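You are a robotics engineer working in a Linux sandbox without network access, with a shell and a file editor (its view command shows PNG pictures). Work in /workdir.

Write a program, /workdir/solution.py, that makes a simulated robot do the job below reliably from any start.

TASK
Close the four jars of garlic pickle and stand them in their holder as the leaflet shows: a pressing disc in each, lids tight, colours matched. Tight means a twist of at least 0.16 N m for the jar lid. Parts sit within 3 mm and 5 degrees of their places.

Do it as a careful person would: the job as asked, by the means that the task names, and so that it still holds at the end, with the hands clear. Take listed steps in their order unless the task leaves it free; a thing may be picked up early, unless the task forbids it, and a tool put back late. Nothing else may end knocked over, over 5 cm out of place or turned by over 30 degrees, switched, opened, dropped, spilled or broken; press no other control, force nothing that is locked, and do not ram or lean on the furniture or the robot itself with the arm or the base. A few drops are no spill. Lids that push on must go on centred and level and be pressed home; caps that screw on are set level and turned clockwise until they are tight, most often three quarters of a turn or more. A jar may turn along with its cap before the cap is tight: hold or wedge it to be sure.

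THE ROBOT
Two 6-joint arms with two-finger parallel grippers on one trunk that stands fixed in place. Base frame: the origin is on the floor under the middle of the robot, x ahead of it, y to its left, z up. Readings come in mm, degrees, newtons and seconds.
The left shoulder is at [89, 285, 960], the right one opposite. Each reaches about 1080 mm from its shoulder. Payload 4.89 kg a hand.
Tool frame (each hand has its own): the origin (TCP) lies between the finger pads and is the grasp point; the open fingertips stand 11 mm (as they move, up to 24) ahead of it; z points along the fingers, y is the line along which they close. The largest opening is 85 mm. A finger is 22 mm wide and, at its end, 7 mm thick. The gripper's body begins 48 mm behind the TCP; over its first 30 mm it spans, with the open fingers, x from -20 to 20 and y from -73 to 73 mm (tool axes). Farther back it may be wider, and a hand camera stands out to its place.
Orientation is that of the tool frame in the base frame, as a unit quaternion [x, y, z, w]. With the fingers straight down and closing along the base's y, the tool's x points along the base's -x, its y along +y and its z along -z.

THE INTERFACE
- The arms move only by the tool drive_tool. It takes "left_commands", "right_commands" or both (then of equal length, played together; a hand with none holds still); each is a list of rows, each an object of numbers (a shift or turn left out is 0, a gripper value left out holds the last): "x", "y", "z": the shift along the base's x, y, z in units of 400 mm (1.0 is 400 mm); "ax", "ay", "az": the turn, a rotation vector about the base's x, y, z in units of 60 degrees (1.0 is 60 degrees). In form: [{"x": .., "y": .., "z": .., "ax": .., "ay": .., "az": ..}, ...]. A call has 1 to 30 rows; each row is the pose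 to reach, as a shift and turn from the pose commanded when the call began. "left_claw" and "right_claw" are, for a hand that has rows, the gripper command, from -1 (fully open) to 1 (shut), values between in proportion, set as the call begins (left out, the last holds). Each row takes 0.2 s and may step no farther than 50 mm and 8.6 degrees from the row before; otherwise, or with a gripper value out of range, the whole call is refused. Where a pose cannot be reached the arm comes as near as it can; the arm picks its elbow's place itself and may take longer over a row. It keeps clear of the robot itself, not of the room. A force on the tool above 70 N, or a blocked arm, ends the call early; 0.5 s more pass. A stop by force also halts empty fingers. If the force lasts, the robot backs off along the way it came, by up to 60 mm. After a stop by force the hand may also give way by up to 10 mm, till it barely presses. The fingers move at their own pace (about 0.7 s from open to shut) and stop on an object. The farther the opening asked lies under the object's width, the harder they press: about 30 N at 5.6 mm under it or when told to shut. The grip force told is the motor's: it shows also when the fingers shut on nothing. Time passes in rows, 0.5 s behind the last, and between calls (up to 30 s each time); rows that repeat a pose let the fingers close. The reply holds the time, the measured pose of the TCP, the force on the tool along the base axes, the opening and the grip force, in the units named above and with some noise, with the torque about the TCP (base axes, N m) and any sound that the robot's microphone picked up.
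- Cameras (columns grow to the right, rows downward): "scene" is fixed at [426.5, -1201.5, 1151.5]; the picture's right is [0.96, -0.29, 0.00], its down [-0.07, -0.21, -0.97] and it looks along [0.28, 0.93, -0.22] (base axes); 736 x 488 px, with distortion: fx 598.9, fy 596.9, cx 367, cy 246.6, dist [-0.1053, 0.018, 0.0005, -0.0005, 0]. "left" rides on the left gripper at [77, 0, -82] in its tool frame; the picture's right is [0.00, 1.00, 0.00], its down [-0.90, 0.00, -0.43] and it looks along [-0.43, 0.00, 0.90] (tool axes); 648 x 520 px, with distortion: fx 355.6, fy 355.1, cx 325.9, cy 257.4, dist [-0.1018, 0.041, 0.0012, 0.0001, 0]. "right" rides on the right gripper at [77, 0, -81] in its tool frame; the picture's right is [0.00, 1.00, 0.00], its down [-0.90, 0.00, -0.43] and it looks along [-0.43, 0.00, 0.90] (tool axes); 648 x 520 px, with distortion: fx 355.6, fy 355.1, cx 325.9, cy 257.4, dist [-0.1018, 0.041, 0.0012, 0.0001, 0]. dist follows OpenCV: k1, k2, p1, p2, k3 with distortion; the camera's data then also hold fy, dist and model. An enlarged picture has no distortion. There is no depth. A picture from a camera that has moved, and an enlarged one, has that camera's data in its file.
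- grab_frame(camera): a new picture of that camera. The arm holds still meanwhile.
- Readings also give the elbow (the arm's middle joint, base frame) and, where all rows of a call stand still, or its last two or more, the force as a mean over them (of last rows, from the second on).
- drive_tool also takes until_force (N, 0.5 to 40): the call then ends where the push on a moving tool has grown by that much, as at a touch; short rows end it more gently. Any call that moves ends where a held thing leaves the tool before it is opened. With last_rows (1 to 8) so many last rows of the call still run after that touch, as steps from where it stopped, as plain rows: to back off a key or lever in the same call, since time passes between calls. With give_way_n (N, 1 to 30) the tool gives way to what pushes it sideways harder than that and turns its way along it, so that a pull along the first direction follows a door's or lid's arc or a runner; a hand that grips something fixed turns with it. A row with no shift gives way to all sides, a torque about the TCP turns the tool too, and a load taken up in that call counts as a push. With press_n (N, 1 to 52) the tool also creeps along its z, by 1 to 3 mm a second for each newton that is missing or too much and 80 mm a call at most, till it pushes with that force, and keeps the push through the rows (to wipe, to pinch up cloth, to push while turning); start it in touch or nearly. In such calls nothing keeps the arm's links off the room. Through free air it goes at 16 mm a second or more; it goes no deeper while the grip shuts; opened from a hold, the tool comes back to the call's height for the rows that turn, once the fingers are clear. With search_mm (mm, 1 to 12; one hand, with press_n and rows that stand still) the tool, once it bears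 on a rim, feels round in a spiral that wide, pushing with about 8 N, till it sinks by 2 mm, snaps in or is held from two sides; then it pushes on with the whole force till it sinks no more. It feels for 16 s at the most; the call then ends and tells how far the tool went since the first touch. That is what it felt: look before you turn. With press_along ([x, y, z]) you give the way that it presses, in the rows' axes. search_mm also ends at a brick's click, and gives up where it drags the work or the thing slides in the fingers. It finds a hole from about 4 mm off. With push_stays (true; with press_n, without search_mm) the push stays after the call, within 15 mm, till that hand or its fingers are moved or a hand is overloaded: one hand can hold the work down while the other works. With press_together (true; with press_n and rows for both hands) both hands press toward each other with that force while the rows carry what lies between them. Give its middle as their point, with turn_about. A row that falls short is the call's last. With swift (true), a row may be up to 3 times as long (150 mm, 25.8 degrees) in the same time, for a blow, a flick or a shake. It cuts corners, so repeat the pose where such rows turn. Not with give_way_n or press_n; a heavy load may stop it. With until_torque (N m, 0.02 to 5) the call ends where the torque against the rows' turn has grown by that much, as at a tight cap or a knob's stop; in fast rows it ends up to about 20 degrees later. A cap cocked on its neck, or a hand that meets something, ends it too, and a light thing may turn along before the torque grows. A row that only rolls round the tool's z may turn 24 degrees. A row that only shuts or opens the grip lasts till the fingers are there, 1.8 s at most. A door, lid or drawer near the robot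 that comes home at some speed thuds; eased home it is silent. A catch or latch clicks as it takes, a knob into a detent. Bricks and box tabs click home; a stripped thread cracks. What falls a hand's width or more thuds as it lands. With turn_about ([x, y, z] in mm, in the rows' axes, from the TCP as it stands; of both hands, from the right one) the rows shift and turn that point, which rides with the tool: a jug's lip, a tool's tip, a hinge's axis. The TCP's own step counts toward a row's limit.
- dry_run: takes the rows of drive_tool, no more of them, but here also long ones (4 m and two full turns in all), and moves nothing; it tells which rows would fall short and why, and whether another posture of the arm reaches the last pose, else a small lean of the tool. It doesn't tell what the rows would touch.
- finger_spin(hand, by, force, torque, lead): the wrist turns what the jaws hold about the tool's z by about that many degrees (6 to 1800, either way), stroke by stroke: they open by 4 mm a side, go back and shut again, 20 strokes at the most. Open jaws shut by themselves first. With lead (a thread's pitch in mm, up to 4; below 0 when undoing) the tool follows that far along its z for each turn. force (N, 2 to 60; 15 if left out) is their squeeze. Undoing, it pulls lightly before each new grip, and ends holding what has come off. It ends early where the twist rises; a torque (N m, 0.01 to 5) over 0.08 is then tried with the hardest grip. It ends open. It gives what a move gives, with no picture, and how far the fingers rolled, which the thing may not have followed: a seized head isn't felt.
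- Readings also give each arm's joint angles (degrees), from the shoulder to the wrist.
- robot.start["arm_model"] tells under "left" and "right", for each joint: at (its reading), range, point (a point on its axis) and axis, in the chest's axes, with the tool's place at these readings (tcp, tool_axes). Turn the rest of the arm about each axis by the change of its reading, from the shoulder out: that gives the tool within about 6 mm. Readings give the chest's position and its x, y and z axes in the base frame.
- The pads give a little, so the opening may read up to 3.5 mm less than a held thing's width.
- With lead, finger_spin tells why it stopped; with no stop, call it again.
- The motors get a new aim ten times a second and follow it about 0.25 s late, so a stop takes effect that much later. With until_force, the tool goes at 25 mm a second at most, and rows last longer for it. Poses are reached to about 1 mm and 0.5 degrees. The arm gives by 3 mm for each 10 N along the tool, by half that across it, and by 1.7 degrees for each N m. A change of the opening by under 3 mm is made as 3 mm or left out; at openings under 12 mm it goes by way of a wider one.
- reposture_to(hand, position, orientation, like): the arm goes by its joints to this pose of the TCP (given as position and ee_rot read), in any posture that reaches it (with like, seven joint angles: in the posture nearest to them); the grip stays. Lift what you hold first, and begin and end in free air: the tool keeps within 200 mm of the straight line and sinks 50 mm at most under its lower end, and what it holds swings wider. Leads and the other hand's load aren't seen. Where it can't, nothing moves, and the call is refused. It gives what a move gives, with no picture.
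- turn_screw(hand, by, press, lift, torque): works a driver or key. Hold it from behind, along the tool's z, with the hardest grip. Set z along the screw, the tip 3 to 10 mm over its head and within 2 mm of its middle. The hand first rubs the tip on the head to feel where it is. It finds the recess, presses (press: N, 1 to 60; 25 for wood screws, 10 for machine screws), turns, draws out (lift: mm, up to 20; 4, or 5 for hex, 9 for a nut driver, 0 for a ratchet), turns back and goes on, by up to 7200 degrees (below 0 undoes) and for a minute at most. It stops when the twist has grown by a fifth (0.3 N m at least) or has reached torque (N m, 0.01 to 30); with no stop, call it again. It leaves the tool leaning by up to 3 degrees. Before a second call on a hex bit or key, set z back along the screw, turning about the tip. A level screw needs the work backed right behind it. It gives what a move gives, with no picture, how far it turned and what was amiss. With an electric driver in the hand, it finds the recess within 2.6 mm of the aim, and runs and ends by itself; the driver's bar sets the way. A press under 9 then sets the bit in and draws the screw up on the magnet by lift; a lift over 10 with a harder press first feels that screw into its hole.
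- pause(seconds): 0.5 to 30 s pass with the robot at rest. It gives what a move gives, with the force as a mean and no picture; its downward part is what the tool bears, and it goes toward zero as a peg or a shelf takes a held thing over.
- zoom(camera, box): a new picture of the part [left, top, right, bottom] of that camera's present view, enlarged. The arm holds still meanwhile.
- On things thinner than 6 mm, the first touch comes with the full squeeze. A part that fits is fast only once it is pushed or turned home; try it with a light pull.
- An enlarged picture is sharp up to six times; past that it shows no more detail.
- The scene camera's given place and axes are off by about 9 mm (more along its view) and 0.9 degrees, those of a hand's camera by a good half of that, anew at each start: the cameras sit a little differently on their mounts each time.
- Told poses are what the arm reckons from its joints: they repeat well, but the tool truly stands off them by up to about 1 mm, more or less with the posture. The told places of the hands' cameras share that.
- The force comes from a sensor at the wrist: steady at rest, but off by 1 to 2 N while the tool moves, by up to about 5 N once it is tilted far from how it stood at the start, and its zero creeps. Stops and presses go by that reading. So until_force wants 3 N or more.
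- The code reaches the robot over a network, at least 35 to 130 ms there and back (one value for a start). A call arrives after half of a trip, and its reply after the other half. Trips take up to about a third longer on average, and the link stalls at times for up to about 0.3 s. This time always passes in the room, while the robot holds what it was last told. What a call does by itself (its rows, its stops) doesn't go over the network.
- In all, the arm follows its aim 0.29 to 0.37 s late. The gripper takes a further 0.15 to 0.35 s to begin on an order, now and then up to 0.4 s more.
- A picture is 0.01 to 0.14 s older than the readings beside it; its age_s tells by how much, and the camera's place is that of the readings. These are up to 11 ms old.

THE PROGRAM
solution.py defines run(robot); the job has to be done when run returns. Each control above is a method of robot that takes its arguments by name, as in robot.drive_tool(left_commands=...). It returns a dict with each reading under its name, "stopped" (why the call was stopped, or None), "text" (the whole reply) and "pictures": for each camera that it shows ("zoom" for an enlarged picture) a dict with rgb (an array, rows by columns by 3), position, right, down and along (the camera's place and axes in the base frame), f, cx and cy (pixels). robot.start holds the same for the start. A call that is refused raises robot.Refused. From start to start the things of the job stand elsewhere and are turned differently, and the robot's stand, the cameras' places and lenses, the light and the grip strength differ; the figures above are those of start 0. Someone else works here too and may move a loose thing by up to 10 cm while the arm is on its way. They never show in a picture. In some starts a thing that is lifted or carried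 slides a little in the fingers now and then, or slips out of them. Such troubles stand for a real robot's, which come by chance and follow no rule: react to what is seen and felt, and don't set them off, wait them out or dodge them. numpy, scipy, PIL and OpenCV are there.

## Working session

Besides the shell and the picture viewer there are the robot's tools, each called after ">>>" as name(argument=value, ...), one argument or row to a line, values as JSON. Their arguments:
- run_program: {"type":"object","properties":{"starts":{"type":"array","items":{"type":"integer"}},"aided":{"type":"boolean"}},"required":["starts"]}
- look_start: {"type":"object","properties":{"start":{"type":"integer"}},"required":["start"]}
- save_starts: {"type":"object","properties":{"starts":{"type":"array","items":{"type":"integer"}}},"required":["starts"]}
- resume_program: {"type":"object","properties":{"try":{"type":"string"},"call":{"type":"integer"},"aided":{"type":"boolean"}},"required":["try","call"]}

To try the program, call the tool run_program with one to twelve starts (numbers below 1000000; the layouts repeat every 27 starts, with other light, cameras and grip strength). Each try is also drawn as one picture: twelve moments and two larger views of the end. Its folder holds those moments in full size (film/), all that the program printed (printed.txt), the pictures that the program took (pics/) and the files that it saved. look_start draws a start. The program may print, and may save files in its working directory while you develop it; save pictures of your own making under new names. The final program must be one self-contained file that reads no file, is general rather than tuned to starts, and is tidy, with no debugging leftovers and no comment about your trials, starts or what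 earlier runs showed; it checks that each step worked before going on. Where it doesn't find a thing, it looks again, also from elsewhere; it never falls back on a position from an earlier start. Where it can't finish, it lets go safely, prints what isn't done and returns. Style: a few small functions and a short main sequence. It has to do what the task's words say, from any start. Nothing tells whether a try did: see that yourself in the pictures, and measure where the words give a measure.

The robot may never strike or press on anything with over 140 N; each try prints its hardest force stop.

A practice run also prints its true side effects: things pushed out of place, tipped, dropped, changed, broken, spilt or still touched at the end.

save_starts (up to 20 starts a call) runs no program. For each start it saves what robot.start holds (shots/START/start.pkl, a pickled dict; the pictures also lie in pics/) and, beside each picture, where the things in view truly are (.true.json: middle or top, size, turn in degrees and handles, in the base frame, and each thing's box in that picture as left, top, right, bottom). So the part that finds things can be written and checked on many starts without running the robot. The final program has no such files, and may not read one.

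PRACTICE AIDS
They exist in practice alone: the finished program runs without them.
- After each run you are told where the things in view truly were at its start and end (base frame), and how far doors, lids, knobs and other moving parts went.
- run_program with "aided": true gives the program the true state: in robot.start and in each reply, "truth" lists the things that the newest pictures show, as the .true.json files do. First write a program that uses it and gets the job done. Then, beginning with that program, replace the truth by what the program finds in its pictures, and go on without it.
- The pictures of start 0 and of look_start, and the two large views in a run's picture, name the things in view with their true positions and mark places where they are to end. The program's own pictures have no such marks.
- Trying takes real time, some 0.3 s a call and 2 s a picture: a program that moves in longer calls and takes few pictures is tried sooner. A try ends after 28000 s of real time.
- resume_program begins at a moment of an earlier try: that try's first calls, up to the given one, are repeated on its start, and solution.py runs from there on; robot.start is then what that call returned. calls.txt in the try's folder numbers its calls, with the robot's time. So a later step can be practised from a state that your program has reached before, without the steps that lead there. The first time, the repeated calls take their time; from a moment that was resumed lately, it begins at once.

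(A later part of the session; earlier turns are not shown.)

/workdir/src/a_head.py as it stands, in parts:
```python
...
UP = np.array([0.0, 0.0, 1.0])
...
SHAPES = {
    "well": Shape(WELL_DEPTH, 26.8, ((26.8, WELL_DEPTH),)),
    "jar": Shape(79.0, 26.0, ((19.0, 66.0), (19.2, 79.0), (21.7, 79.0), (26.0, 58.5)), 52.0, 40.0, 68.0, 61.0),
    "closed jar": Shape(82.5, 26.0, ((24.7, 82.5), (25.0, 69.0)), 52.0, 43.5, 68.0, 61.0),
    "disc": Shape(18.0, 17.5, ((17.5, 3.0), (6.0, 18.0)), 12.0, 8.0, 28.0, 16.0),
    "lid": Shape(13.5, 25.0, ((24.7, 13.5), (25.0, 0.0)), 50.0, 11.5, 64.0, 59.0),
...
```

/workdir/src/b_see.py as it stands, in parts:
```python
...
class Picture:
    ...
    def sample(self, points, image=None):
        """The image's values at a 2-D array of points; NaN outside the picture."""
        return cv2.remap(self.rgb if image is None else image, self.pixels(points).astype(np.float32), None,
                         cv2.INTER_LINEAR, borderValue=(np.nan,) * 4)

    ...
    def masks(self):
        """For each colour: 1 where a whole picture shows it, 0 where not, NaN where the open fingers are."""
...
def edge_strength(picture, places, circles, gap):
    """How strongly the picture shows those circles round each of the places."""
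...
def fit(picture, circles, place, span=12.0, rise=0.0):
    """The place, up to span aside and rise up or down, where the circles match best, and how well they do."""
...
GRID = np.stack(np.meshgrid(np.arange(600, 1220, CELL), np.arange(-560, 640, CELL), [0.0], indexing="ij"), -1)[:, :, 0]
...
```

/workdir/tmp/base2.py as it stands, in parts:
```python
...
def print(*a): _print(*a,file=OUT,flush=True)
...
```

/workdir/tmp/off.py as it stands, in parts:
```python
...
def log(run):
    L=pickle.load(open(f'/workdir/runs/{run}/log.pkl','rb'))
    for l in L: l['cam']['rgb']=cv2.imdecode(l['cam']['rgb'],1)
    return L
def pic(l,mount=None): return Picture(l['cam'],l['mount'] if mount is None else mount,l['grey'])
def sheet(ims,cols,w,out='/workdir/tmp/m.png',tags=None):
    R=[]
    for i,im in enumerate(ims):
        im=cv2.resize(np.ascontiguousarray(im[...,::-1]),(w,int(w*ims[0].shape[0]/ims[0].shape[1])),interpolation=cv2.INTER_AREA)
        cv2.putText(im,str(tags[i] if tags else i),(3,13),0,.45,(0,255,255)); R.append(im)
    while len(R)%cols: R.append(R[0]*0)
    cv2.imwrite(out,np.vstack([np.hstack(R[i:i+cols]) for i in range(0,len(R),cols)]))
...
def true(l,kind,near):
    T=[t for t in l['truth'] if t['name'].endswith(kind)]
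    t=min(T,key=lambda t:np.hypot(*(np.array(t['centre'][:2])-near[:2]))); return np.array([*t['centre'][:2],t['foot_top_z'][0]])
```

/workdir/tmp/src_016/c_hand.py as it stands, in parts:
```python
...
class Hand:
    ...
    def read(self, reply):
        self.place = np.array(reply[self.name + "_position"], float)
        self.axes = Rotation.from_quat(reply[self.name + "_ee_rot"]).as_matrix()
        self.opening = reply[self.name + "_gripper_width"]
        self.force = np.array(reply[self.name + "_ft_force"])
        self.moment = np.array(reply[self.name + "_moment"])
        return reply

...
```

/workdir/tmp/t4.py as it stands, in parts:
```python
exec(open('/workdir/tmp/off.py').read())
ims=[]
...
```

```bash
cd /workdir; cut -c1-230 runs/017_start22/out.txt
```

```text
0 == stand_jar red
21 mount left [-1.9 -0.9 -1.2  0.4 -0.2  0.4] [861.3  62.3 -93.2]
52 mount right [2.  0.5 1.2 0.7 0.2 0.1] [860.5  61.4 -92.9]
63 holder [860.  62. -94.] [860.5  61.4 -92.9]
63   found white [ 760. -280.] 1.0
63   found white [866. 436.] 1.0
63   found white [ 856. -310.] 1.0
63   found white [964. 452.] 1.0
63   found green [ 948. -160.] 0.97
63   found red [964. 272.] 0.91
63   found blue [964. 356.] 0.9
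63   found yellow [ 924. -246.] 0.89
63   found solid [976. 190.] 0.82
63   found solid [832. 344.] 0.8
63   found solid [ 844. -202.] 0.8
63   found solid [ 738. -144.] 0.8
63 survey#15 [('jar', 'red', 738, -144), ('jar', 'yellow', 832, 344), ('jar', 'green', 976, 190), ('jar', 'blue', 844, -202), ('disc', 'red', 964, 452), ('disc', 'yellow', 866, 436), ('disc', 'green', 760, -280), ('disc', 'blue', 
63 plan -0.6 right [  46.   25. -180.] [  46.   25. -180.]
71 look#16 c41 red jar [ 739.2 -144.9  740. ] moved [ 1.2 -0.9] s 0.69 err [-0.8 -1.9  0. ] tilt 0 yaw -102
80 held#17 [1.  0.1 0.4] s 0.66 w 51.6 fz -0.9 guess err [-1.2 -1.1  0.7] tilt 1 yaw -103
83 look#18 c49 red well [866.4 168.6 746. ] moved [ 0.4 -0.6] s 0.80 
85 held#19 [ 1.4 -0.1  0.7] s 0.62 w 51.6 fz -1.1 guess err [-0.7 -0.9 -0.5] tilt 1 yaw -102
90 down red jar [0.7 0.2 0.5] [-1.4 -0.4  1.4]
95 look#20 c57 red jar [867.8 168.6 746.9] moved [1.4 0. ] s 0.65 err [-0.2 -1.4  0.9] tilt 0 yaw -103
95 == stand_jar yellow
95 plan -2.8 left [-46.  25. 180.] [-78.  25. 180.]
104 look#21 c61 yellow jar [833.1 344.9 740. ] moved [1.1 0.9] s 0.70 err [ 0.1 -0.1  0. ] tilt 0 yaw -104
114 held#22 [ 0.5  0.2 -0.5] s 0.65 w 52.1 fz -1.6 guess err [-0.9 -0.3  0.1] tilt 1 yaw -104
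116 look#23 c69 yellow well [863.3  98.3 746. ] moved [1. 1.] s 0.83 
117 held#24 [ 0.3 -0.4 -0.7] s 0.66 w 52.1 fz -1.3 guess err [-0.9  0.8  0.6] tilt 0 yaw -136
123 down yellow jar [-0.1  0.6  0.2] [-0.3  1.   1.2]
128 look#25 c77 yellow jar [863.8  98.3 747.1] moved [0.5 0. ] s 0.64 err [-0.2 -0.7  1.1] tilt 0 yaw -136
128 == stand_jar green
128 plan -0.6 left [-46.  25. 180.] [-78.  25. 180.]
131 look#26 c80 green jar [976.3 190.4 740. ] moved [0.3 0.4] s 0.59 err [0.3 0.4 0. ] tilt 0 yaw -96
141 held#27 [ 0.2  0.6 -0.1] s 0.61 w 51.6 fz -2.2 guess err [-0.6 -0.   0.4] tilt 0 yaw -96
143 look#28 c88 green well [859.5  26.4 746. ] moved [0.8 1. ] s 0.83 
145 held#29 [-0.1 -0.2 -0.4] s 0.63 w 51.6 fz -0.8 guess err [-0.4  0.6 -0.1] tilt 0 yaw -127
150 down green jar [ 0.3 -0.1 -0.2] [-0.4  0.8  1.4]
155 look#30 c96 green jar [859.7  26.1 746.1] moved [ 0.2 -0.3] s 0.58 err [-0.3  0.1  0.1] tilt 0 yaw -128
155 == stand_jar blue
155 plan -3.3 right [  46.   25. -180.] [  46.   25. -180.]
163 look#31 c100 blue jar [ 846.8 -203.3  740. ] moved [ 2.8 -1.3] s 0.67 err [-0.2 -2.3  0. ] tilt 0 yaw -80
173 held#32 [0.3 0.7 0.6] s 0.63 w 52.1 fz -1.6 guess err [-0.4 -1.8  0.5] tilt 1 yaw -80
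175 look#33 c108 blue well [855.2 -46.9 746. ] moved [ 0.2 -0.4] s 0.82 
176 held#34 [-0.1  0.4 -0.3] s 0.62 w 52.1 fz -0.7 guess err [-0.3 -1.8  0.8] tilt 1 yaw -80
182 down blue jar [-0.6  0.1 -0. ] [-0.9 -0.3  1.5]
186 look#35 c116 blue jar [853.7 -47.  744.1] moved [-1.5 -0.1] s 0.60 err [-1.3 -2.  -1.9] tilt 0 yaw -80
186 == add_disc red
186 plan -5.3 left [-46.  25. 180.] [-46.  25. 180.]
195 look#36 c120 red disc [963.1 452.  740. ] moved [-0.9  0. ] s 0.74 err [0.1 0.  0. ] tilt 0 yaw -65
204 held#37 [0.4 0.1 0. ] s 0.64 w 11.9 fz 0.1 guess err [-0.1 -0.5  0.1] tilt 0 yaw -65
206 look#38 c128 red jar [867.8 170.  746. ] moved [1.4 1.4] s 0.62 err [-0.2  0.   0. ] tilt 0 yaw -103
208 held#39 [ 0.6 -0.2  0.5] s 0.66 w 11.9 fz 0.7 guess err [ 0.1  0.2 -0.5] tilt 0 yaw -64
213 down red disc [ 0.2 -0.4 -0.2] [-0.2 -0.5  1.5]
217 look#40 c136 red disc [868.9 169.3 809. ] moved [ 1.1 -0.7] s 0.72 err [-0.1 -0.7  3. ] tilt 0 yaw -63
217 == add_disc yellow
217 plan -4.4 left [-46.  25. 180.] [-46.  25. 180.]
221 look#41 c139 yellow disc [865.  436.7 740. ] moved [-1.   0.7] s 0.77 err [ 0.  -0.3  0. ] tilt 0 yaw -101
230 held#42 [0.5 0.  0.8] s 0.62 w 11.6 fz -0.1 guess err [-0.1 -0.2 -0.2] tilt 0 yaw -101
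232 look#43 c147 yellow jar [863.6  98.5 746. ] moved [0.3 0.2] s 0.68 err [-0.4 -0.5  0. ] tilt 0 yaw -136
234 held#44 [-0.1  0.   0.1] s 0.66 w 11.6 fz -0.2 guess err [-0.3  0.4 -0.3] tilt 0 yaw -101
239 down yellow disc [-0.1  0.1  0.1] [ 0.2 -0.3  1.7]
243 look#45 c155 yellow disc [864.1  98.1 809.4] moved [ 0.5 -0.4] s 0.72 err [ 0.1 -0.9  3.4] tilt 0 yaw -101
243 == add_disc green
243 plan -3.4 right [  46.   25. -180.] [  46.   25. -180.]
251 look#46 c159 green disc [ 760.4 -280.4  740. ] moved [ 0.4 -0.4] s 0.77 err [-0.6 -1.4  0. ] tilt 0 yaw -70
259 held#47 [ 0.7 -0.3  0.5] s 0.58 w 11.9 fz 0.4 guess err [-0.8 -1.4  0.3] tilt 0 yaw -71
262 look#48 c167 green jar [859.1  24.5 746. ] moved [-0.4 -1.9] s 0.56 err [-0.9 -1.5  0. ] tilt 0 yaw -128
263 held#49 [ 1.1 -0.4  1. ] s 0.65 w 11.9 fz 0.4 guess err [-0.8 -2.  -0.4] tilt 0 yaw -70
268 down green disc [0.3 0.2 0.1] [-1.   0.   1.4]
272 look#50 c175 green disc [859.5  24.  805.7] moved [ 0.4 -0.5] s 0.76 err [-0.5 -2.  -0.3] tilt 0 yaw -71
272 == add_disc blue
272 plan -4.4 right [  46.   25. -180.] [  46.   25. -180.]
278 look#51 c178 blue disc [ 858.1 -310.9  740. ] moved [ 2.1 -0.9] s 0.76 err [-0.9 -1.9  0. ] tilt 0 yaw -82
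285 held#52 [ 1.  -0.4  1. ] s 0.59 w 11.9 fz 0.8 guess err [-1.2 -0.7 -0.1] tilt 0 yaw -83
288 look#53 c186 blue jar [854.3 -46.6 746. ] moved [-0.9  0.3] s 0.55 err [-0.7 -1.6  0. ] tilt 0 yaw -80
289 held#54 [ 1.  -0.7 -1.1] s 0.65 w 11.9 fz 0.8 guess err [-1.1 -1.4 -0.2] tilt 0 yaw -83
295 down blue disc [ 0.3  0.6 -0.1] [-1.4  0.3  1.3]
299 look#55 c194 blue disc [854.8 -46.3 805.7] moved [0.5 0.3] s 0.76 err [-0.2 -2.3 -0.3] tilt 0 yaw -82
299 == add_lid red
299 plan -3.5 left [-46.  25. 180.] [-46.  25. 180.]
308 look#56 c198 red lid [950.6 266.9 740. ] moved [-13.4  -5.1] s 0.22 err [ 81.6 -10.1   0. ] tilt 0 yaw -73
312 SETBACK the red lid is not where it should be
312 truth [('holder', 854, 63, 752, -93, 0), ('jar', 868, 170, 785, -103, 0), ('disc', 860, 26, 815, -71, 0), ('jar', 864, 99, 785, -135, 0), ('disc', 864, 99, 815, -101, 0), ('jar', 860, 26, 785, -128, 0), ('disc', 855, -44, 815,
312 == add_lid red
333 holder [860.  62. -94.] [860.5  61.4 -92.9]
333   found green [ 948. -160.] 0.97
333   found red [868. 276.] 0.95
333   found blue [964. 356.] 0.91
333   found yellow [ 924. -246.] 0.9
333 survey#64 [('lid', 'red', 868, 276), ('lid', 'yellow', 924, -246), ('lid', 'green', 948, -160), ('lid', 'blue', 964, 356)]
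333 plan -3.5 left [-46.  25. 180.] [-46.  25. 180.]
343 look#65 c223 red lid [868.4 277.4 740. ] moved [0.4 1.4] s 0.64 err [-0.6  0.4  0. ] tilt 0 yaw -73
352 held#66 [ 0.8 -0.6  0.4] s 0.66 w 49.1 fz -0.1 guess err [-0.6  0.7  0.4] tilt 0 yaw -73
353 look#67 c231 red jar [868.1 170.3 746. ] moved [2.1 1.1] s 0.61 err [0.1 0.3 0. ] tilt 0 yaw -103
355 held#68 [ 1.1 -0.9  0.9] s 0.65 w 49.1 fz 0.3 guess err [-0.8 -0.   0.6] tilt 0 yaw -73
358 down red lid [-0.6 -0.2  0.2] [-0.7  0.4  1.3]
363 look#69 c239 red lid [867.4 169.2 820.8] moved [-0.7 -1.1] s 0.66 err [ 0.4 -0.8  1.8] tilt 0 yaw -73
363 == add_lid yellow
363 plan -2.3 right [  46.   25. -180.] [  46.   25. -180.]
371 look#70 c243 yellow lid [ 925. -246.  740.] moved [1. 0.] s 0.68 err [ 0. -2.  0.] tilt 0 yaw -96
380 held#71 [0.3 0.4 1.2] s 0.66 w 50.0 fz 0.4 guess err [-1.  -1.6  0.3] tilt 1 yaw -95
382 look#72 c251 yellow jar [863.2  97.  746. ] moved [ 0.9 -0.3] s 0.66 err [-0.8 -2.   0. ] tilt 0 yaw -135
384 held#73 [0.7 0.6 1.4] s 0.66 w 50.0 fz 0.6 guess err [-0.3 -1.4  0.9] tilt 0 yaw -96
388 down yellow lid [0.1 0.3 0.2] [-1.2 -0.3  1.4]
392 look#74 c259 yellow lid [863.6  97.  821.7] moved [0.4 0. ] s 0.67 err [-0.4 -1.   2.7] tilt 0 yaw -96
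392 == add_lid green
392 plan -2.2 right [  46.   25. -180.] [  46.   25. -180.]
397 look#75 c262 green lid [ 951.  -160.6  740. ] moved [ 3.  -0.6] s 0.57 err [ 0.  -1.6  0. ] tilt 0 yaw -70
405 held#76 [0.9 0.4 1.2] s 0.63 w 50.0 fz 0.6 guess err [-1.5 -2.   0.2] tilt 0 yaw -70
407 look#77 c270 green jar [859.3  24.4 746. ] moved [ 0.6 -1. ] s 0.56 err [-0.7 -1.6  0. ] tilt 0 yaw -128
409 held#78 [1.  0.4 2.6] s 0.59 w 50.0 fz 0.4 guess err [-1.2 -2.   0.1] tilt 0 yaw -70
413 down green lid [-0.1  0.  -0.1] [-1.3 -0.1  1.6]
417 look#79 c278 green lid [860.   25.  822.1] moved [0.7 0.6] s 0.60 err [-0.  -1.   3.1] tilt 0 yaw -70
417 == add_lid blue
417 plan -2.2 left [-46.  25. 180.] [-46.  25. 180.]
426 look#80 c282 blue lid [964.7 357.1 740. ] moved [0.7 1.1] s 0.64 err [-0.3  0.1  0. ] tilt 0 yaw -77
434 held#81 [0.3 0.1 1.3] s 0.64 w 49.7 fz 0.1 guess err [ 0.2 -0.5  0.3] tilt 1 yaw -77
438 look#82 c290 blue jar [854.3 -45.4 746. ] moved [-0.7  1.1] s 0.63 err [-0.7 -0.4  0. ] tilt 0 yaw -80
439 held#83 [ 0.3 -0.2  1. ] s 0.66 w 49.7 fz 0.6 guess err [-0.  -0.5 -0. ] tilt 1 yaw -77
443 down blue lid [ 0.4 -0.2  0.1] [0.2 0.1 1.5]
447 look#84 c298 blue lid [855.6 -46.  821.5] moved [ 1.3 -0.6] s 0.67 err [ 0.6 -1.   2.5] tilt 0 yaw -77
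447 == run_down red
447 run_down left -22.0 -110.0
451 look#85 c301 red lid [867.2 169.6 818.7] moved [-0.9 -0.7] s 0.65 err [ 0.2 -0.4 -0.3] tilt 0 yaw -73
461 stroke [868.  174.7 843.8] [-1.5  3.5  8.2] [ 2. 17.  4.]
471 stroke [868.5 174.5 843. ] [1.5 3.3 3.2] [ -4. -25.   7.]
481 stroke [868.1 174.7 841.7] [0.5 1.4 5.6] [-4. -5.  3.]
490 stroke [868.  174.3 841.3] [0.1 1.4 5.5] [-9.  1.  3.]
494 look#86 c322 red lid [867.7 168.7 817. ] moved [ 0.5 -0.9] s 0.65 err [ 0.7 -0.3  1. ] tilt 0 yaw -13
494 == run_down yellow
494 run_down left -30.0 -110.0
499 look#87 c326 yellow lid [863.5  97.9 818.7] moved [0.3 0.9] s 0.69 err [ 0.5 -0.1 -0.3] tilt 0 yaw -96
509 stroke [864.9 101.8 843.6] [-0.9  2.   5.3] [-13. -12.   3.]
519 stroke [865.2 102.7 842.9] [0.1 3.8 3.9] [ -5. -18.   2.]
528 stroke [864.8 102.5 842.2] [-0.1  1.3  4.9] [-6. -7.  7.]
538 stroke [864.8 102.9 841.3] [0.  1.1 4.4] [ -6. -24.   2.]
541 look#88 c347 yellow lid [863.6  97.2 817.5] moved [ 0.1 -0.7] s 0.71 err [ 0.6 -0.8  1.5] tilt 0 yaw -37
541 == run_down green
541 run_down left -30.0 -110.0
547 look#89 c351 green lid [859.8  25.7 818.7] moved [0.5 1.3] s 0.63 err [-0.2 -0.3 -0.3] tilt 0 yaw -70
557 stroke [861.1  30.3 843.6] [-0.3  0.7  5.7] [-1. -5.  3.]
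567 stroke [860.8  30.6 842.7] [-1.4  0.6  5.8] [ -1. -14.   6.]
577 stroke [861.4  30.9 842. ] [-1.   2.5  5.6] [ -8. -10.   6.]
586 stroke [861.5  30.6 841.3] [0.9 2.4 4. ] [ -9. -26.   6.]
589 look#90 c372 green lid [859.9  24.9 817.8] moved [ 0.1 -0.8] s 0.61 err [-0.1 -1.1  1.8] tilt 0 yaw -9
589 == run_down blue
589 run_down right 110.0 30.0
599 look#91 c377 blue lid [854.4 -47.6 818.7] moved [ 0.1 -2.2] s 0.64 err [-0.6 -1.6 -0.3] tilt 0 yaw -77
609 stroke [849.8 -50.6 843.5] [-1.3  0.   3.3] [ 0. -9.  1.]
618 stroke [850.9 -50.5 842.9] [-0.5  0.5  3.9] [-6. -1.  3.]
628 stroke [851.2 -50.5 841.2] [0.1 1.6 3. ] [ 15. -12.   0.]
637 stroke [850.6 -49.6 842.1] [-1.  -0.2  5.5] [22. -6.  5.]
641 look#92 c398 blue lid [854.7 -48.4 818.1] moved [ 0.3 -0.8] s 0.64 err [-0.3 -1.4  2.1] tilt 0 yaw -16
641 == tighten red
641 plan -1.1 left [-46.  25. 180.] [-46.  25. 180.]
650 look#93 c403 red closed jar [867.3 168.  747.8] moved [-0.8 -2.3] s 0.66 err [0.3 0.  1.8] tilt 0 yaw -107
660 held#94 [1.3 0.  1.5] s 0.66 w 51.6 fz -1.7 guess err [-0.5 -0.6 -0.2] tilt 0 yaw -107
662 held#95 [0.9 0.2 1.3] s 0.71 w 51.6 fz -1.0 guess err [-0.8 -0.4 -0. ] tilt 0 yaw -107
666 down red closed jar [ 0.6 -0.1 -0. ] [-0.4  0.6 -1. ]
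670 look#96 c417 red closed jar [670.8  30.  742.6] moved [0.8 0. ] s 0.69 err [-0.2  0.   2.6] tilt 0 yaw -107
673 look#97 c420 red lid [670.9  30.2 809.4] moved [0.9 0.2] s 0.66 err [-0.1  0.2 -0.6] tilt 0 yaw -13
694 hold [0.4 0.3 0.5] 51.6 [-2.6 -1.8  2.8]
707 twist [-125.   25.  180.] [-7.  5. 26.] [-4.5  1.7 15.6]
708 twist2 [-11.   1.  22.] [-4.4  1.4 15.1]
711   ! left call 435 off 5.2  
718 twist [-70.9  25.  180. ] [ 14.   9. -11.] [-0.3  0.7  0.5]
719 twist2 [ 14.   8. -10.] [-0.2  0.5  0.4]
735 look#98 c447 red lid [672.1  27.7 810.9] moved [ 1.2 -2.5] s 0.70 err [ 0.1 -0.3  1.9] tilt 0 yaw -80
735 == stand_jar red
735 plan -1.1 left [-46.  25. 180.] [-46.  25. 180.]
740 look#99 c451 red closed jar [672.2  27.6 741.6] moved [ 2.2 -2.4] s 0.72 err [ 0.2 -0.4  1.6] tilt 0 yaw -108
750 held#100 [1.  0.4 0.8] s 0.70 w 51.6 fz -1.7 guess err [-0.4 -0.6 -0. ] tilt 0 yaw -108
752 look#101 c459 red well [866.3 168.3 746. ] moved [ 0.3 -0.9] s 0.82 
754 held#102 [0.4 0.6 0.9] s 0.66 w 51.6 fz -1.5 guess err [ 0.1 -0.4 -0.1] tilt 0 yaw -108
759 down red closed jar [0.4 0.3 0.4] [0.  0.1 1.2]
764 look#103 c467 red closed jar [866.9 169.1 748. ] moved [0.6 0.8] s 0.64 err [-0.1 -0.9  2. ] tilt 0 yaw -108
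764 == tighten yellow
764 plan 0.3 left [-78.  25. 180.] [-46.  25. 180.]
767 look#104 c470 yellow closed jar [862.8  96.  748.4] moved [-0.4 -1. ] s 0.71 err [-0.2 -1.   2.4] tilt 0 yaw -158
777 held#105 [-0.4  0.6  1.5] s 0.70 w 51.6 fz -1.2 guess err [-0.  -1.3  0.1] tilt 0 yaw -157
779 held#106 [-0.9  0.6  1. ] s 0.71 w 51.6 fz -1.4 guess err [ 0.8 -1.1  0.6] tilt 0 yaw -126
783 down yellow closed jar [0.1 0.1 0.1] [-0.3  0.   0.4]
788 look#107 c484 yellow closed jar [669.6  30.1 743.4] moved [-0.4  0.1] s 0.73 err [ 0.6 -0.9  3.4] tilt 0 yaw -125
791 look#108 c487 yellow lid [669.4  30.3 809.4] moved [-0.6  0.3] s 0.71 err [ 0.4 -0.7 -0.6] tilt 0 yaw -5
811 hold [ 0.2 -0.2  0.3] 51.6 [-2.5 -1.8  2.7]
824 twist [-125.   25.  180.] [ 1. 26. 10.] [-6.6  0.  13.9]
825 twist2 [-9. 23.  2.] [-7.   0.7 14.7]
827   ! left call 502 off 4.7  
837 twist [-87.  25. 180.] [ 8.  8. -5.] [-0.6  1.3  1.9]
838 twist2 [ 9.  6. -3.] [-0.1  0.6  0.8]
855 look#109 c514 yellow lid [670.2  28.5 810.9] moved [ 0.8 -1.8] s 0.69 err [ 0.2 -0.5  1.9] tilt 0 yaw -87
855 == stand_jar yellow
855 plan 0.5 left [-46.  25. 180.] [-78.  25. 180.]
860 look#110 c518 yellow closed jar [670.2  29.  741.3] moved [ 0.2 -1. ] s 0.75 err [0.2 0.  1.3] tilt 0 yaw -126
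870 held#111 [ 0.3 -0.6  1.2] s 0.72 w 51.6 fz -1.3 guess err [ 0.3 -0.3  0.2] tilt 0 yaw -126
872 look#112 c526 yellow well [862.2  96.4 746. ] moved [-0.1 -0.9] s 0.81 
874 held#113 [0.5 0.1 0.5] s 0.70 w 51.6 fz -0.6 guess err [-0.3 -0.8 -0.1] tilt 0 yaw -158
879 down yellow closed jar [ 0.6 -0.4  0.5] [-0.4  1.2  0.9]
884 look#114 c534 yellow closed jar [862.6  95.5 748.8] moved [ 0.4 -0.9] s 0.71 err [ 0.6 -0.5  2.8] tilt 0 yaw -159
884 == tighten green
884 plan 0.3 right [  78.   25. -180.] [  46.   25. -180.]
893 look#115 c538 green closed jar [858.8  23.8 748.5] moved [-0.5 -0.6] s 0.58 err [-0.2 -1.2  2.5] tilt 0 yaw -152
902 held#116 [0.  0.5 1.5] s 0.58 w 52.1 fz -0.9 guess err [ 0.3 -1.7  0.5] tilt 0 yaw -152
905 held#117 [ 0.8 -0.3  1.5] s 0.65 w 52.1 fz -0.8 guess err [-0.  -0.4  0.3] tilt 0 yaw 176
908 down green closed jar [0.2 0.2 0. ] [-0.3 -1.   0. ]
913 look#118 c552 green closed jar [670.2  30.1 743.1] moved [0.2 0.1] s 0.61 err [ 0.2 -0.9  3.1] tilt 0 yaw 176
921 look#119 c556 green lid [670.6  31.7 809.4] moved [0.6 1.7] s 0.61 err [ 0.6  0.7 -0.6] tilt 0 yaw -41
941 hold [ 0.2 -0.5  0.2] 51.6 [-2.1 -1.8  2.8]
954 twist [-125.   25.  180.] [-18.   2.   9.] [-4.5  2.  12.6]
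955 twist2 [-16.   4.   7.] [-5.5  2.3 13.2]
957   ! left call 571 off 4.1  
968 twist [-91.3  25.  180. ] [ 2. 10. -2.] [-0.3  2.1  1.5]
969 twist2 [ 6.  8. -2.] [-0.3  1.5  1. ]
986 look#120 c583 green lid [671.2  29.2 810.6] moved [ 0.6 -2.5] s 0.65 err [ 0.2 -0.8  1.6] tilt 0 yaw -127
986 == stand_jar green
986 plan 0.3 right [  46.   25. -180.] [  78.   25. -180.]
995 look#121 c588 green closed jar [671.1  28.8 741.8] moved [ 1.1 -1.2] s 0.62 err [ 0.1 -1.2  1.8] tilt 0 yaw 175
1005 held#122 [0.7 0.1 0.7] s 0.66 w 52.1 fz -1.1 guess err [-0.3 -0.7  0.5] tilt 0 yaw 175
1007 look#123 c596 green well [857.8  23.2 746. ] moved [-0.9 -2.2] s 0.80 
1009 held#124 [1.2 0.8 1.2] s 0.60 w 52.1 fz -0.6 guess err [-0.4 -1.5  0.5] tilt 0 yaw -153
1014 down green closed jar [ 0.5  0.5 -0.1] [-0.7 -0.8 -0.8]
1019 look#125 c604 green closed jar [858.7  24.1 748.5] moved [0.9 0.9] s 0.61 err [-0.3 -0.9  2.5] tilt 0 yaw -153
1019 == tighten blue
1019 plan -1.0 right [  46.   25. -180.] [  46.   25. -180.]
1022 look#126 c607 blue closed jar [854.6 -49.1 748.6] moved [ 0.3 -3.7] s 0.65 err [ 0.6 -1.1  2.6] tilt 0 yaw -110
1032 held#127 [ 1.5 -0.2  1.3] s 0.63 w 51.6 fz -1.2 guess err [-1.  -1.2  0.6] tilt 0 yaw -111
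1034 held#128 [ 1.7 -1.2  1.7] s 0.70 w 51.6 fz -1.4 guess err [-1.1 -0.4  0.8] tilt 1 yaw -110
1038 down blue closed jar [ 0.5 -0.2  0.2] [-0.7 -0.4  0.8]
1042 look#129 c621 blue closed jar [671.   29.1 743.7] moved [ 1.  -0.9] s 0.65 err [ 0.  -0.9  3.7] tilt 0 yaw -110
1050 look#130 c625 blue lid [671.5  30.2 809.4] moved [1.5 0.2] s 0.63 err [ 0.5  0.2 -0.6] tilt 0 yaw -16
1071 hold [0.4 0.4 0.7] 51.3 [-1.9 -1.6  2.7]
1083 twist [-125.   25.  180.] [-9. 14.  3.] [-2.5  1.6 10. ]
1084 twist2 [-13.   8.   3.] [-2.9  2.5  9.5]
1100 twist [-107.4   25.   180. ] [ 9. 10. -6.] [-0.6  1.7  1.5]
1101 twist2 [ 6. 11. -7.] [-0.5  1.5  0.9]
1118 look#131 c653 blue lid [672.2  28.  810.9] moved [ 0.7 -2.2] s 0.64 err [ 0.2 -1.   1.9] tilt 0 yaw -108
1118 == stand_jar blue
1118 plan -1.0 right [  46.   25. -180.] [  46.   25. -180.]
1127 look#132 c658 blue closed jar [672.4  27.6 741.5] moved [ 2.4 -2.4] s 0.63 err [ 0.4 -1.4  1.5] tilt 0 yaw -111
1137 held#133 [-0.1  0.7  0.3] s 0.68 w 51.6 fz -1.4 guess err [ 0.2 -1.3  0.7] tilt 0 yaw -111
1139 look#134 c666 blue well [854.3 -49.  746. ] moved [-0.7 -2.5] s 0.81 
1141 held#135 [-0.6  0.1  0.7] s 0.64 w 51.6 fz -1.2 guess err [-0.2 -1.2  0.3] tilt 0 yaw -111
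1146 down blue closed jar [0.6 0.2 0.2] [-0.5 -0.7  1. ]
1151 look#136 c674 blue closed jar [854.7 -48.9 748.6] moved [0.4 0.1] s 0.67 err [-0.3 -1.9  2.6] tilt 0 yaw -111
1155 end; calls 675 real 1234
```

```bash
cd /workdir; cat > tmp/an.py <<'E'
import sys,re,numpy as np
def nums(s): return [float(x) for x in re.findall(r'-?\d+\.?\d*',s)]
for run in sys.argv[1:]:
    print('#####',run); step=''; shown=True
    for l in open(f'/workdir/runs/{run}/out.txt'):
        l=l.rstrip(); bad=False
        if ' == ' in l: step=l; shown=False; continue
        if any(k in l for k in ('SETBACK','searched',' ! ','end;','NOTE')): bad=True
        elif ' plan ' in l: bad=nums(l.split('plan')[1])[0]>25
        elif ' held#' in l:
            v=nums(l.split('[')[1].split(']')[0]); t=re.search(r'tilt (\d+)',l); bad=max(abs(v[0]),abs(v[1]))>2 or abs(v[2])>3 or (t and int(t[1])>1)
        elif ' look#' in l:
            s=float(re.search(r' s (\S+)',l)[1]); m=nums(l.split('moved')[1].split(']')[0]); t=re.search(r'tilt (\d+)',l)
            e=nums(l.split('err')[1].split(']')[0]) if 'err' in l else [0,0,0]
            bad=s<0.5 or max(map(abs,m))>5 or max(abs(e[0]),abs(e[1]))>2.7 or abs(e[2])>4.5 or (t and int(t[1])>1)
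        elif ' down ' in l: bad=max(map(abs,nums(l.split('[')[1].split(']')[0])))>1.5
        elif ' found ' in l: bad=float(l.split()[-1])<0.72
        if bad:
            if not shown: print(step); shown=True
            print('  ',l[:170])
E
python3 tmp/an.py 017_start0 017_start6; grep -A12 twist runs/017_start0/out.txt | grep -E "twist |lid .*yaw|jar .*yaw" | cut -c1-150 | head -24
```

```text
##### 017_start0
0 == stand_jar red
   62   found white [1000.  286.] 0.62
98 == stand_jar yellow
   116 held#24 [-0.9 -0.1 -6.7] s 0.62 w 51.4 fz -1.9 guess err [-0.2  0.8  7.3] tilt 1 yaw -106
   119 down yellow jar [ 0.9 -0.  20.8] [ 2.7  0.7 -1.5]
   137   ! left call 73 off 15.2  {'the left tool went since the first touch': [4.9, -2.3, -0.6]}
   139 searched yellow jar [ 5.4 -2.9  6.5] [3.7 3.5 1.3]
   143 held#25 [-0.9 -0.2 -6.3] s 0.64 w 51.4 fz -2.0 guess err [ 0.3 -0.3  6.3] tilt 0 yaw -74
   148 down yellow jar [0.4 0.5 6.4] [3.2 0.6 0.2]
   165   ! left call 80 off 5.2  {'the left tool went since the first touch': [4.6, -2.2, -0.1]}
   166 searched yellow jar [ 4.4 -2.9  6.3] [2.8 1.6 0.1]
   171 SETBACK the yellow jar does not go down
429 == add_lid yellow
   459 look#78 c279 yellow lid [913.6  76.7 823.8] moved [0.7 0.1] s 0.68 err [-0.4 -0.3  4.8] tilt 0 yaw -76
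459 == add_lid green
   484 look#83 c298 green lid [902.5   5.7 823.6] moved [1.5 0.8] s 0.61 err [ 0.5 -0.3  4.6] tilt 0 yaw -98
841 == stand_jar red
   866 down red closed jar [-0.3 -0.1  3. ] [ 2.8  0.2 -1.9]
   883   ! left call 505 off 6.3  {'the left tool went since the first touch': [2.4, 5.6, -0.2]}
   885 searched red closed jar [2.4 5.7 2.7] [2.3 1.2 0.2]
   894 down red closed jar [ 0.  -0.7  3. ] [ 3.3  0.6 -2. ]
   911   ! left call 512 off 5.0  {'the left tool went since the first touch': [4.5, -2.2, -0.1]}
   912 searched red closed jar [ 4.6 -3.6  2.6] [2.1 1.3 0.1]
   917 SETBACK the red closed jar does not go down
917 == stand_jar red
   937   found solid [670.  20.] 0.68
   946 look#116 c538 red closed jar [672.8  25.7 741.5] moved [2.8 5.7] s 0.65 err [-0.2 -0.3  1.5] tilt 0 yaw -146
971 == tighten yellow
   1035   ! left call 589 off 5.1
1199 == stand_jar green
   1222 held#141 [-1.4 -2.1 -0.8] s 0.58 w 51.4 fz -2.2 guess err [0.8 0.2 1.4] tilt 1 yaw -170
   1226 down green closed jar [ 0.6 -0.1 19.7] [-0.6  1.  -1.6]
   1244   ! right call 689 off 16.1  {'the right tool went since the first touch': [4.6, -3.1, -0.4]}
   1245 searched green closed jar [ 5.  -3.1  4.5] [1.1 3.8 0.7]
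   1249 held#142 [-0.4 -0.7 -3.3] s 0.65 w 51.4 fz -2.7 guess err [0.4 0.4 4.3] tilt 0 yaw 165
   1254 down green closed jar [0.  0.4 4.6] [-0.3  0.9 -0.3]
   1271   ! right call 696 off 5.4  {'the right tool went since the first touch': [4.8, -2.5, -0.1]}
   1272 searched green closed jar [ 4.4 -2.7  4.4] [ 0.1  1.9 -0.3]
   1277 SETBACK the green closed jar does not go down
1277 == stand_jar green
   1308 look#151 c722 green closed jar [673.   25.5 742.8] moved [3.  5.5] s 0.61 err [-1.  -0.5  2.8] tilt 0 yaw 164
1332 == tighten blue
   1356 look#159 c755 blue closed jar [670.2  30.5 744.9] moved [0.2 0.5] s 0.65 err [ 0.2 -0.5  4.9] tilt 0 yaw -129
1430 == stand_jar blue
   1468 end; calls 809 real 1628
##### 017_start6
0 == stand_jar red
   65   found solid [ 832. -250.] 0.63
198 == add_disc red
   229 look#40 c136 red disc [888.3 163.5 800.7] moved [ 0.2 -0.5] s 0.68 err [-0.7 -1.5 -5.3] tilt 0 yaw -80
346 == add_lid yellow
   369 held#64 [-0.3 -0.8  3.9] s 0.58 w 49.6 fz 0.7 guess err [-1. -1.  0.] tilt 0 yaw -55
403 == add_lid blue
   430 down blue lid [0.5 0.  6.6] [ 0.3 -1.1  0.6]
   437   ! left call 270 off 7.4 stopped in row 3 (left hand): it sank and bears again, or is held from two sides; the commanded pose is now the measured one {'the left tool
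   438 searched blue lid [-2.8  0.4 -0. ] [ 1.  -1.1  0.7]
667 == tighten red
   738   ! left call 424 off 4.9
1025 == stand_jar green
   1053 down green closed jar [ 0.4  0.  14.3] [ 0.5  0.1 -1.3]
   1072   ! right call 590 off 15.9  {'the right tool went since the first touch': [2.4, 5.6, -0.6]}
   1073 searched green closed jar [ 3.1  5.7 -0.3] [-3.2  2.   9.3]
   1076   ! right call 592 off 6.2
   1079 look#116 c595 green closed jar [901.7  25.4 747.9] moved [3.2 5.9] s 0.59 err [-0.3 -0.6  1.9] tilt 0 yaw -106
1079 == tighten blue
   1150   ! left call 631 off 6.1
1183 == stand_jar blue
   1222 end; calls 666 real 1314
807 twist [-125.   25.  180.] [16.  7.  7.] [-0.4  0.  12. ]
823 twist [-113.3   25.   180. ] [ -2.  15. -17.] [2.  1.6 0.8]
841 look#102 c488 red lid [669.4  29.5 810.8] moved [ 0.2 -0.6] s 0.65 err [-0.6 -0.5  1.8] tilt 0 yaw -133
847 look#103 c492 red closed jar [669.3  29.3 741.5] moved [-0.7 -0.7] s 0.69 err [-0.7 -0.7  1.5] tilt 0 yaw -148
1032 twist [-125.   25.  180.] [ 5. -3. 11.] [-3.2  1.7 13.6]
1048 twist [-113.3   25.   180. ] [ 9.  7. -2.] [1.1 0.8 0.7]
1066 look#126 c602 yellow lid [669.2  28.8 810.7] moved [ 0.  -0.4] s 0.67 err [-0.8 -0.2  1.7] tilt 0 yaw -85
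1072 look#127 c606 yellow closed jar [669.4  28.9 741. ] moved [-0.6 -1.1] s 0.71 err [-0.6 -0.1  1. ] tilt 0 yaw -114
1096 look#131 c622 yellow closed jar [911.9  82.1 747.9] moved [-0.1  0.1] s 0.68 err [-0.1 -0.9  1.9] tilt 0 yaw -155
1105 look#132 c626 green closed jar [901.    9.9 749.1] moved [0.  3.5] s 0.57 err [-0.  -0.1  3.1] tilt 0 yaw -164
1168 twist [-125.   25.  180.] [16. 19. 22.] [-3.  -1.2  7.7]
1180 twist [-84.  25. 180.] [-3. 12. -6.] [ 1.7  0.4 -0.2]
1199 look#137 c671 green lid [669.1  29.5 811. ] moved [-0.4 -0.9] s 0.61 err [-0.9 -0.5  2. ] tilt 0 yaw -143
1208 look#138 c676 green closed jar [669.5  29.7 742.7] moved [-0.5 -0.3] s 0.62 err [-0.5 -0.3  2.7] tilt 0 yaw 171
1397 twist [-125.   25.  180.] [0. 0. 6.] [-2.3 -0.5  8.2]
1412 twist [-98.7  25.  180. ] [ -3.  15. -31.] [3.1 0.8 0.1]
1430 look#161 c787 blue lid [669.2  29.5 811.2] moved [ 0.  -0.9] s 0.62 err [-0.8 -0.5  2.2] tilt 0 yaw -138
1440 look#162 c792 blue closed jar [669.7  29.5 742.7] moved [-0.3 -0.5] s 0.63 err [-0.3 -0.5  2.7] tilt 0 yaw -130
1464 look#166 c808 blue closed jar [890.3 -65.4 748.8] moved [ 0.4 -0.2] s 0.66 err [ 0.3 -0.4  2.8] tilt 0 yaw -130
```

```bash
cd /workdir; grep -E "found|survey" runs/017_start0/out.txt | head -28 | cut -c1-120; sed -n '/add_lid blue/,/run_down red/p' runs/017_start6/out.txt | cut -c1-170; cat > tmp/t5.py <<'E'
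exec(open('/workdir/tmp/off.py').read())
L=log('017_start0'); idx=[4,5,6,7]
ims=[]
for k in idx:
    p=pic(L[k]); G=GRID[110:260,380:540]+743*UP
    im=np.clip(np.nan_to_num(p.sample(G))*140,0,255).astype(np.uint8)[::-1,::-1]
    m=p.sample(G,p.masks['white'])[::-1,::-1]
    ims+=[im,np.repeat((np.nan_to_num(m,nan=.5)*255).astype(np.uint8)[...,None],3,2)]
sheet(ims,4,260)
E
python3 tmp/t5.py
```

```text
62   found white [1000.  416.] 1.0
62   found white [970. 350.] 1.0
62   found white [ 864. -268.] 0.99
62   found green [ 888. -180.] 0.95
62   found red [868. 256.] 0.95
62   found blue [864. 334.] 0.94
62   found yellow [ 994. -278.] 0.89
62   found solid [774. 136.] 0.84
62   found solid [738. 256.] 0.77
62   found solid [790. -88.] 0.76
62   found solid [ 790. -264.] 0.75
62   found white [1000.  286.] 0.62
62 survey#15 [('jar', 'red', 790, -88), ('jar', 'yellow', 738, 256), ('jar', 'green', 774, 136), ('jar', 'blue', 790, -2
190   found white [1000.  416.] 1.0
190   found white [ 812. -348.] 1.0
190   found white [970. 350.] 1.0
190   found white [ 862. -268.] 0.99
190   found green [ 888. -180.] 0.95
190   found red [868. 256.] 0.94
190   found blue [864. 334.] 0.94
190   found yellow [ 994. -278.] 0.89
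190   found solid [774. 136.] 0.84
190   found solid [740. 252.] 0.76
190   found solid [ 790. -264.] 0.73
190 survey#33 [('jar', 'yellow', 740, 252), ('jar', 'green', 774, 136), ('jar', 'blue', 790, -264), ('disc', 'red', 1000
937   found solid [670.  20.] 0.68
937 survey#115 [('closed jar', 'red', 670, 20)]
1301   found solid [670.  20.] 0.72
403 == add_lid blue
403 plan -2.1 left [-46.  25. 180.] [-46.  25. 180.]
413 look#71 c257 blue lid [972.4 354.8 740. ] moved [0.4 0.8] s 0.60 err [-0.6 -1.2  0. ] tilt 0 yaw -104
422 held#72 [-0.8 -1.2  0.9] s 0.62 w 49.6 fz -0.7 guess err [ 0.2 -0.   0.1] tilt 1 yaw -103
425 look#73 c265 blue jar [908.3 -50.8 746. ] moved [-0.6 -1.4] s 0.60 err [-1.7 -1.8  0. ] tilt 0 yaw -65
426 held#74 [-0.4 -1.3  1. ] s 0.63 w 49.6 fz 0.0 guess err [-0.   0.   0.1] tilt 0 yaw -104
430 down blue lid [0.5 0.  6.6] [ 0.3 -1.1  0.6]
437   ! left call 270 off 7.4 stopped in row 3 (left hand): it sank and bears again, or is held from two sides; the commanded pose is now the measured one {'the left tool
438 searched blue lid [-2.8  0.4 -0. ] [ 1.  -1.1  0.7]
443 look#75 c275 blue lid [906.1 -51.6 823.3] moved [-2.2 -0.8] s 0.68 err [ 0.1 -1.6  4.3] tilt 0 yaw -103
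443 == run_down red
```

View /workdir/tmp/m.png

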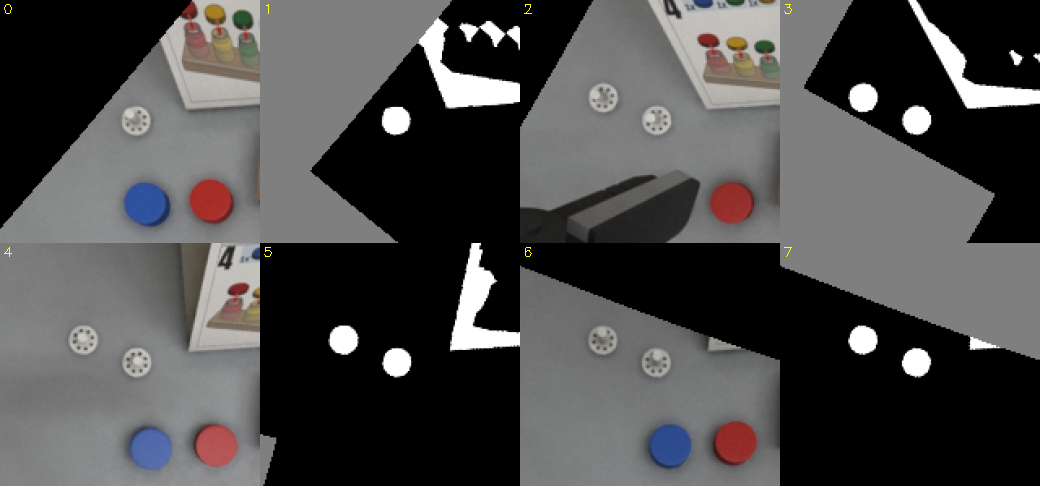

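```bash
cd /workdir; cat > tmp/t6.py <<'E'
exec(open('/workdir/tmp/off.py').read())
import collections
R=collections.defaultdict(list); E=collections.defaultdict(list)
for run in ('017_start0','017_start6','017_start22'):
    L=log(run)
    for i,l in enumerate(L):
        if 'tag' not in l or l['kind']=='well' or not l['truth']: continue
        kind=l['kind']; sh=SHAPES[kind]; t=true(l,kind.split()[-1],l['guess'])
        if np.linalg.norm(t[:2]-l['found'][:2])>5: continue
        p=pic(l); z=t[2]
        if l['tag']=='held': z=l['guess'][2]
        if abs(z-t[2])>1.5: continue
        if kind=='lid' and z>800 and l['tag']!='held': z=l['guess'][2] if abs(z-819)<.6 else None
        if z is None: continue
        pl,s=fit(p,sh.circles,np.r_[l['found'][:2],z],2)
        d=p.place[2]-z-sh.height
        E[run,l['hand'],'held' if l['tag']=='held' else 'near' if d<165 else 'far'].append(np.r_[(pl-t)[:2],d])
        for c,(r,h) in enumerate(sh.circles):
            rs=r+np.arange(-1.5,1.51,.1); ss=[edge_strength(p,pl[None],[(x,h)],0.35)[0] for x in rs]
            R[kind,c,r,h,'held' if l['tag']=='held' else 'look'].append((rs[np.argmax(ss)],max(ss)))
for k in sorted(R): v=np.array(R[k]); print(k,len(v),np.median(v,0),v.std(0))
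for k in sorted(E): v=np.array(E[k]); print(k,len(v),v.mean(0),v.std(0))
E
python3 tmp/t6.py
```

```text
('closed jar', 0, 24.7, 82.5, 'held') 51 [24.9   0.78] [0.19 0.04]
('closed jar', 0, 24.7, 82.5, 'look') 50 [24.9   0.77] [0.13 0.04]
('closed jar', 1, 25.0, 69.0, 'held') 51 [25.9   0.37] [0.41 0.03]
('closed jar', 1, 25.0, 69.0, 'look') 50 [25.8   0.42] [0.36 0.03]
('disc', 0, 17.5, 3.0, 'held') 24 [17.6   0.53] [0.08 0.06]
('disc', 0, 17.5, 3.0, 'look') 24 [17.6   0.78] [0.09 0.05]
('disc', 1, 6.0, 18.0, 'held') 24 [5.9  0.68] [0.07 0.05]
('disc', 1, 6.0, 18.0, 'look') 24 [5.   0.57] [0.45 0.05]
('jar', 0, 19.0, 66.0, 'held') 25 [19.    0.67] [0.09 0.02]
('jar', 0, 19.0, 66.0, 'look') 49 [19.    0.62] [0.51 0.11]
('jar', 1, 19.2, 79.0, 'held') 25 [19.2   0.59] [0.07 0.03]
('jar', 1, 19.2, 79.0, 'look') 49 [19.2  0.6] [0.21 0.07]
('jar', 2, 21.7, 79.0, 'held') 25 [21.6   0.63] [0.21 0.03]
('jar', 2, 21.7, 79.0, 'look') 49 [21.4   0.56] [0.25 0.04]
('jar', 3, 26.0, 58.5, 'held') 25 [26.1   0.58] [0.38 0.03]
('jar', 3, 26.0, 58.5, 'look') 49 [25.9   0.59] [0.34 0.04]
('lid', 0, 24.7, 13.5, 'held') 24 [24.8   0.74] [0.08 0.03]
('lid', 0, 24.7, 13.5, 'look') 36 [24.9   0.75] [0.13 0.04]
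('lid', 1, 25.0, 0.0, 'held') 24 [25.45  0.39] [0.41 0.03]
('lid', 1, 25.0, 0.0, 'look') 36 [25.8   0.41] [0.38 0.04]
('017_start0', 'left', 'far') 15 [ -1.04  -0.26 176.51] [0.34 0.36 2.98]
('017_start0', 'left', 'held') 24 [-0.63 -0.51 90.24] [ 0.35  0.34 16.22]
('017_start0', 'left', 'near') 16 [ -0.84  -0.45 137.24] [0.27 0.37 1.36]
('017_start0', 'right', 'far') 13 [ -0.3   -1.12 197.7 ] [0.38 0.37 3.14]
('017_start0', 'right', 'held') 20 [ -0.65  -1.18 113.07] [ 0.34  0.38 17.12]
('017_start0', 'right', 'near') 11 [ -0.49  -1.2  158.59] [0.4  0.34 1.22]
('017_start22', 'left', 'far') 14 [ -0.14  -0.3  186.3 ] [0.34 0.35 3.02]
('017_start22', 'left', 'held') 20 [  0.01  -0.05 101.96] [ 0.35  0.34 17.14]
('017_start22', 'left', 'near') 13 [  0.02  -0.05 147.55] [0.29 0.31 1.31]
('017_start22', 'right', 'far') 14 [ -0.58  -1.79 184.41] [0.28 0.29 3.12]
('017_start22', 'right', 'held') 20 [-0.14 -1.56 99.9 ] [ 0.37  0.5  16.97]
('017_start22', 'right', 'near') 11 [ -0.31  -1.81 145.42] [0.36 0.28 1.55]
('017_start6', 'left', 'far') 15 [ -0.88  -0.81 188.84] [0.32 0.69 3.01]
('017_start6', 'left', 'held') 22 [ -1.11  -1.08 103.48] [ 0.44  0.4  16.64]
('017_start6', 'left', 'near') 14 [ -0.99  -1.21 149.54] [0.34 0.5  1.12]
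('017_start6', 'right', 'far') 13 [ -1.08  -0.56 189.86] [0.38 0.38 3.05]
('017_start6', 'right', 'held') 18 [ -1.25  -0.48 106.62] [ 0.32  0.41 18.11]
('017_start6', 'right', 'near') 10 [ -1.31  -0.67 150.75] [0.35 0.41 1.76]
```

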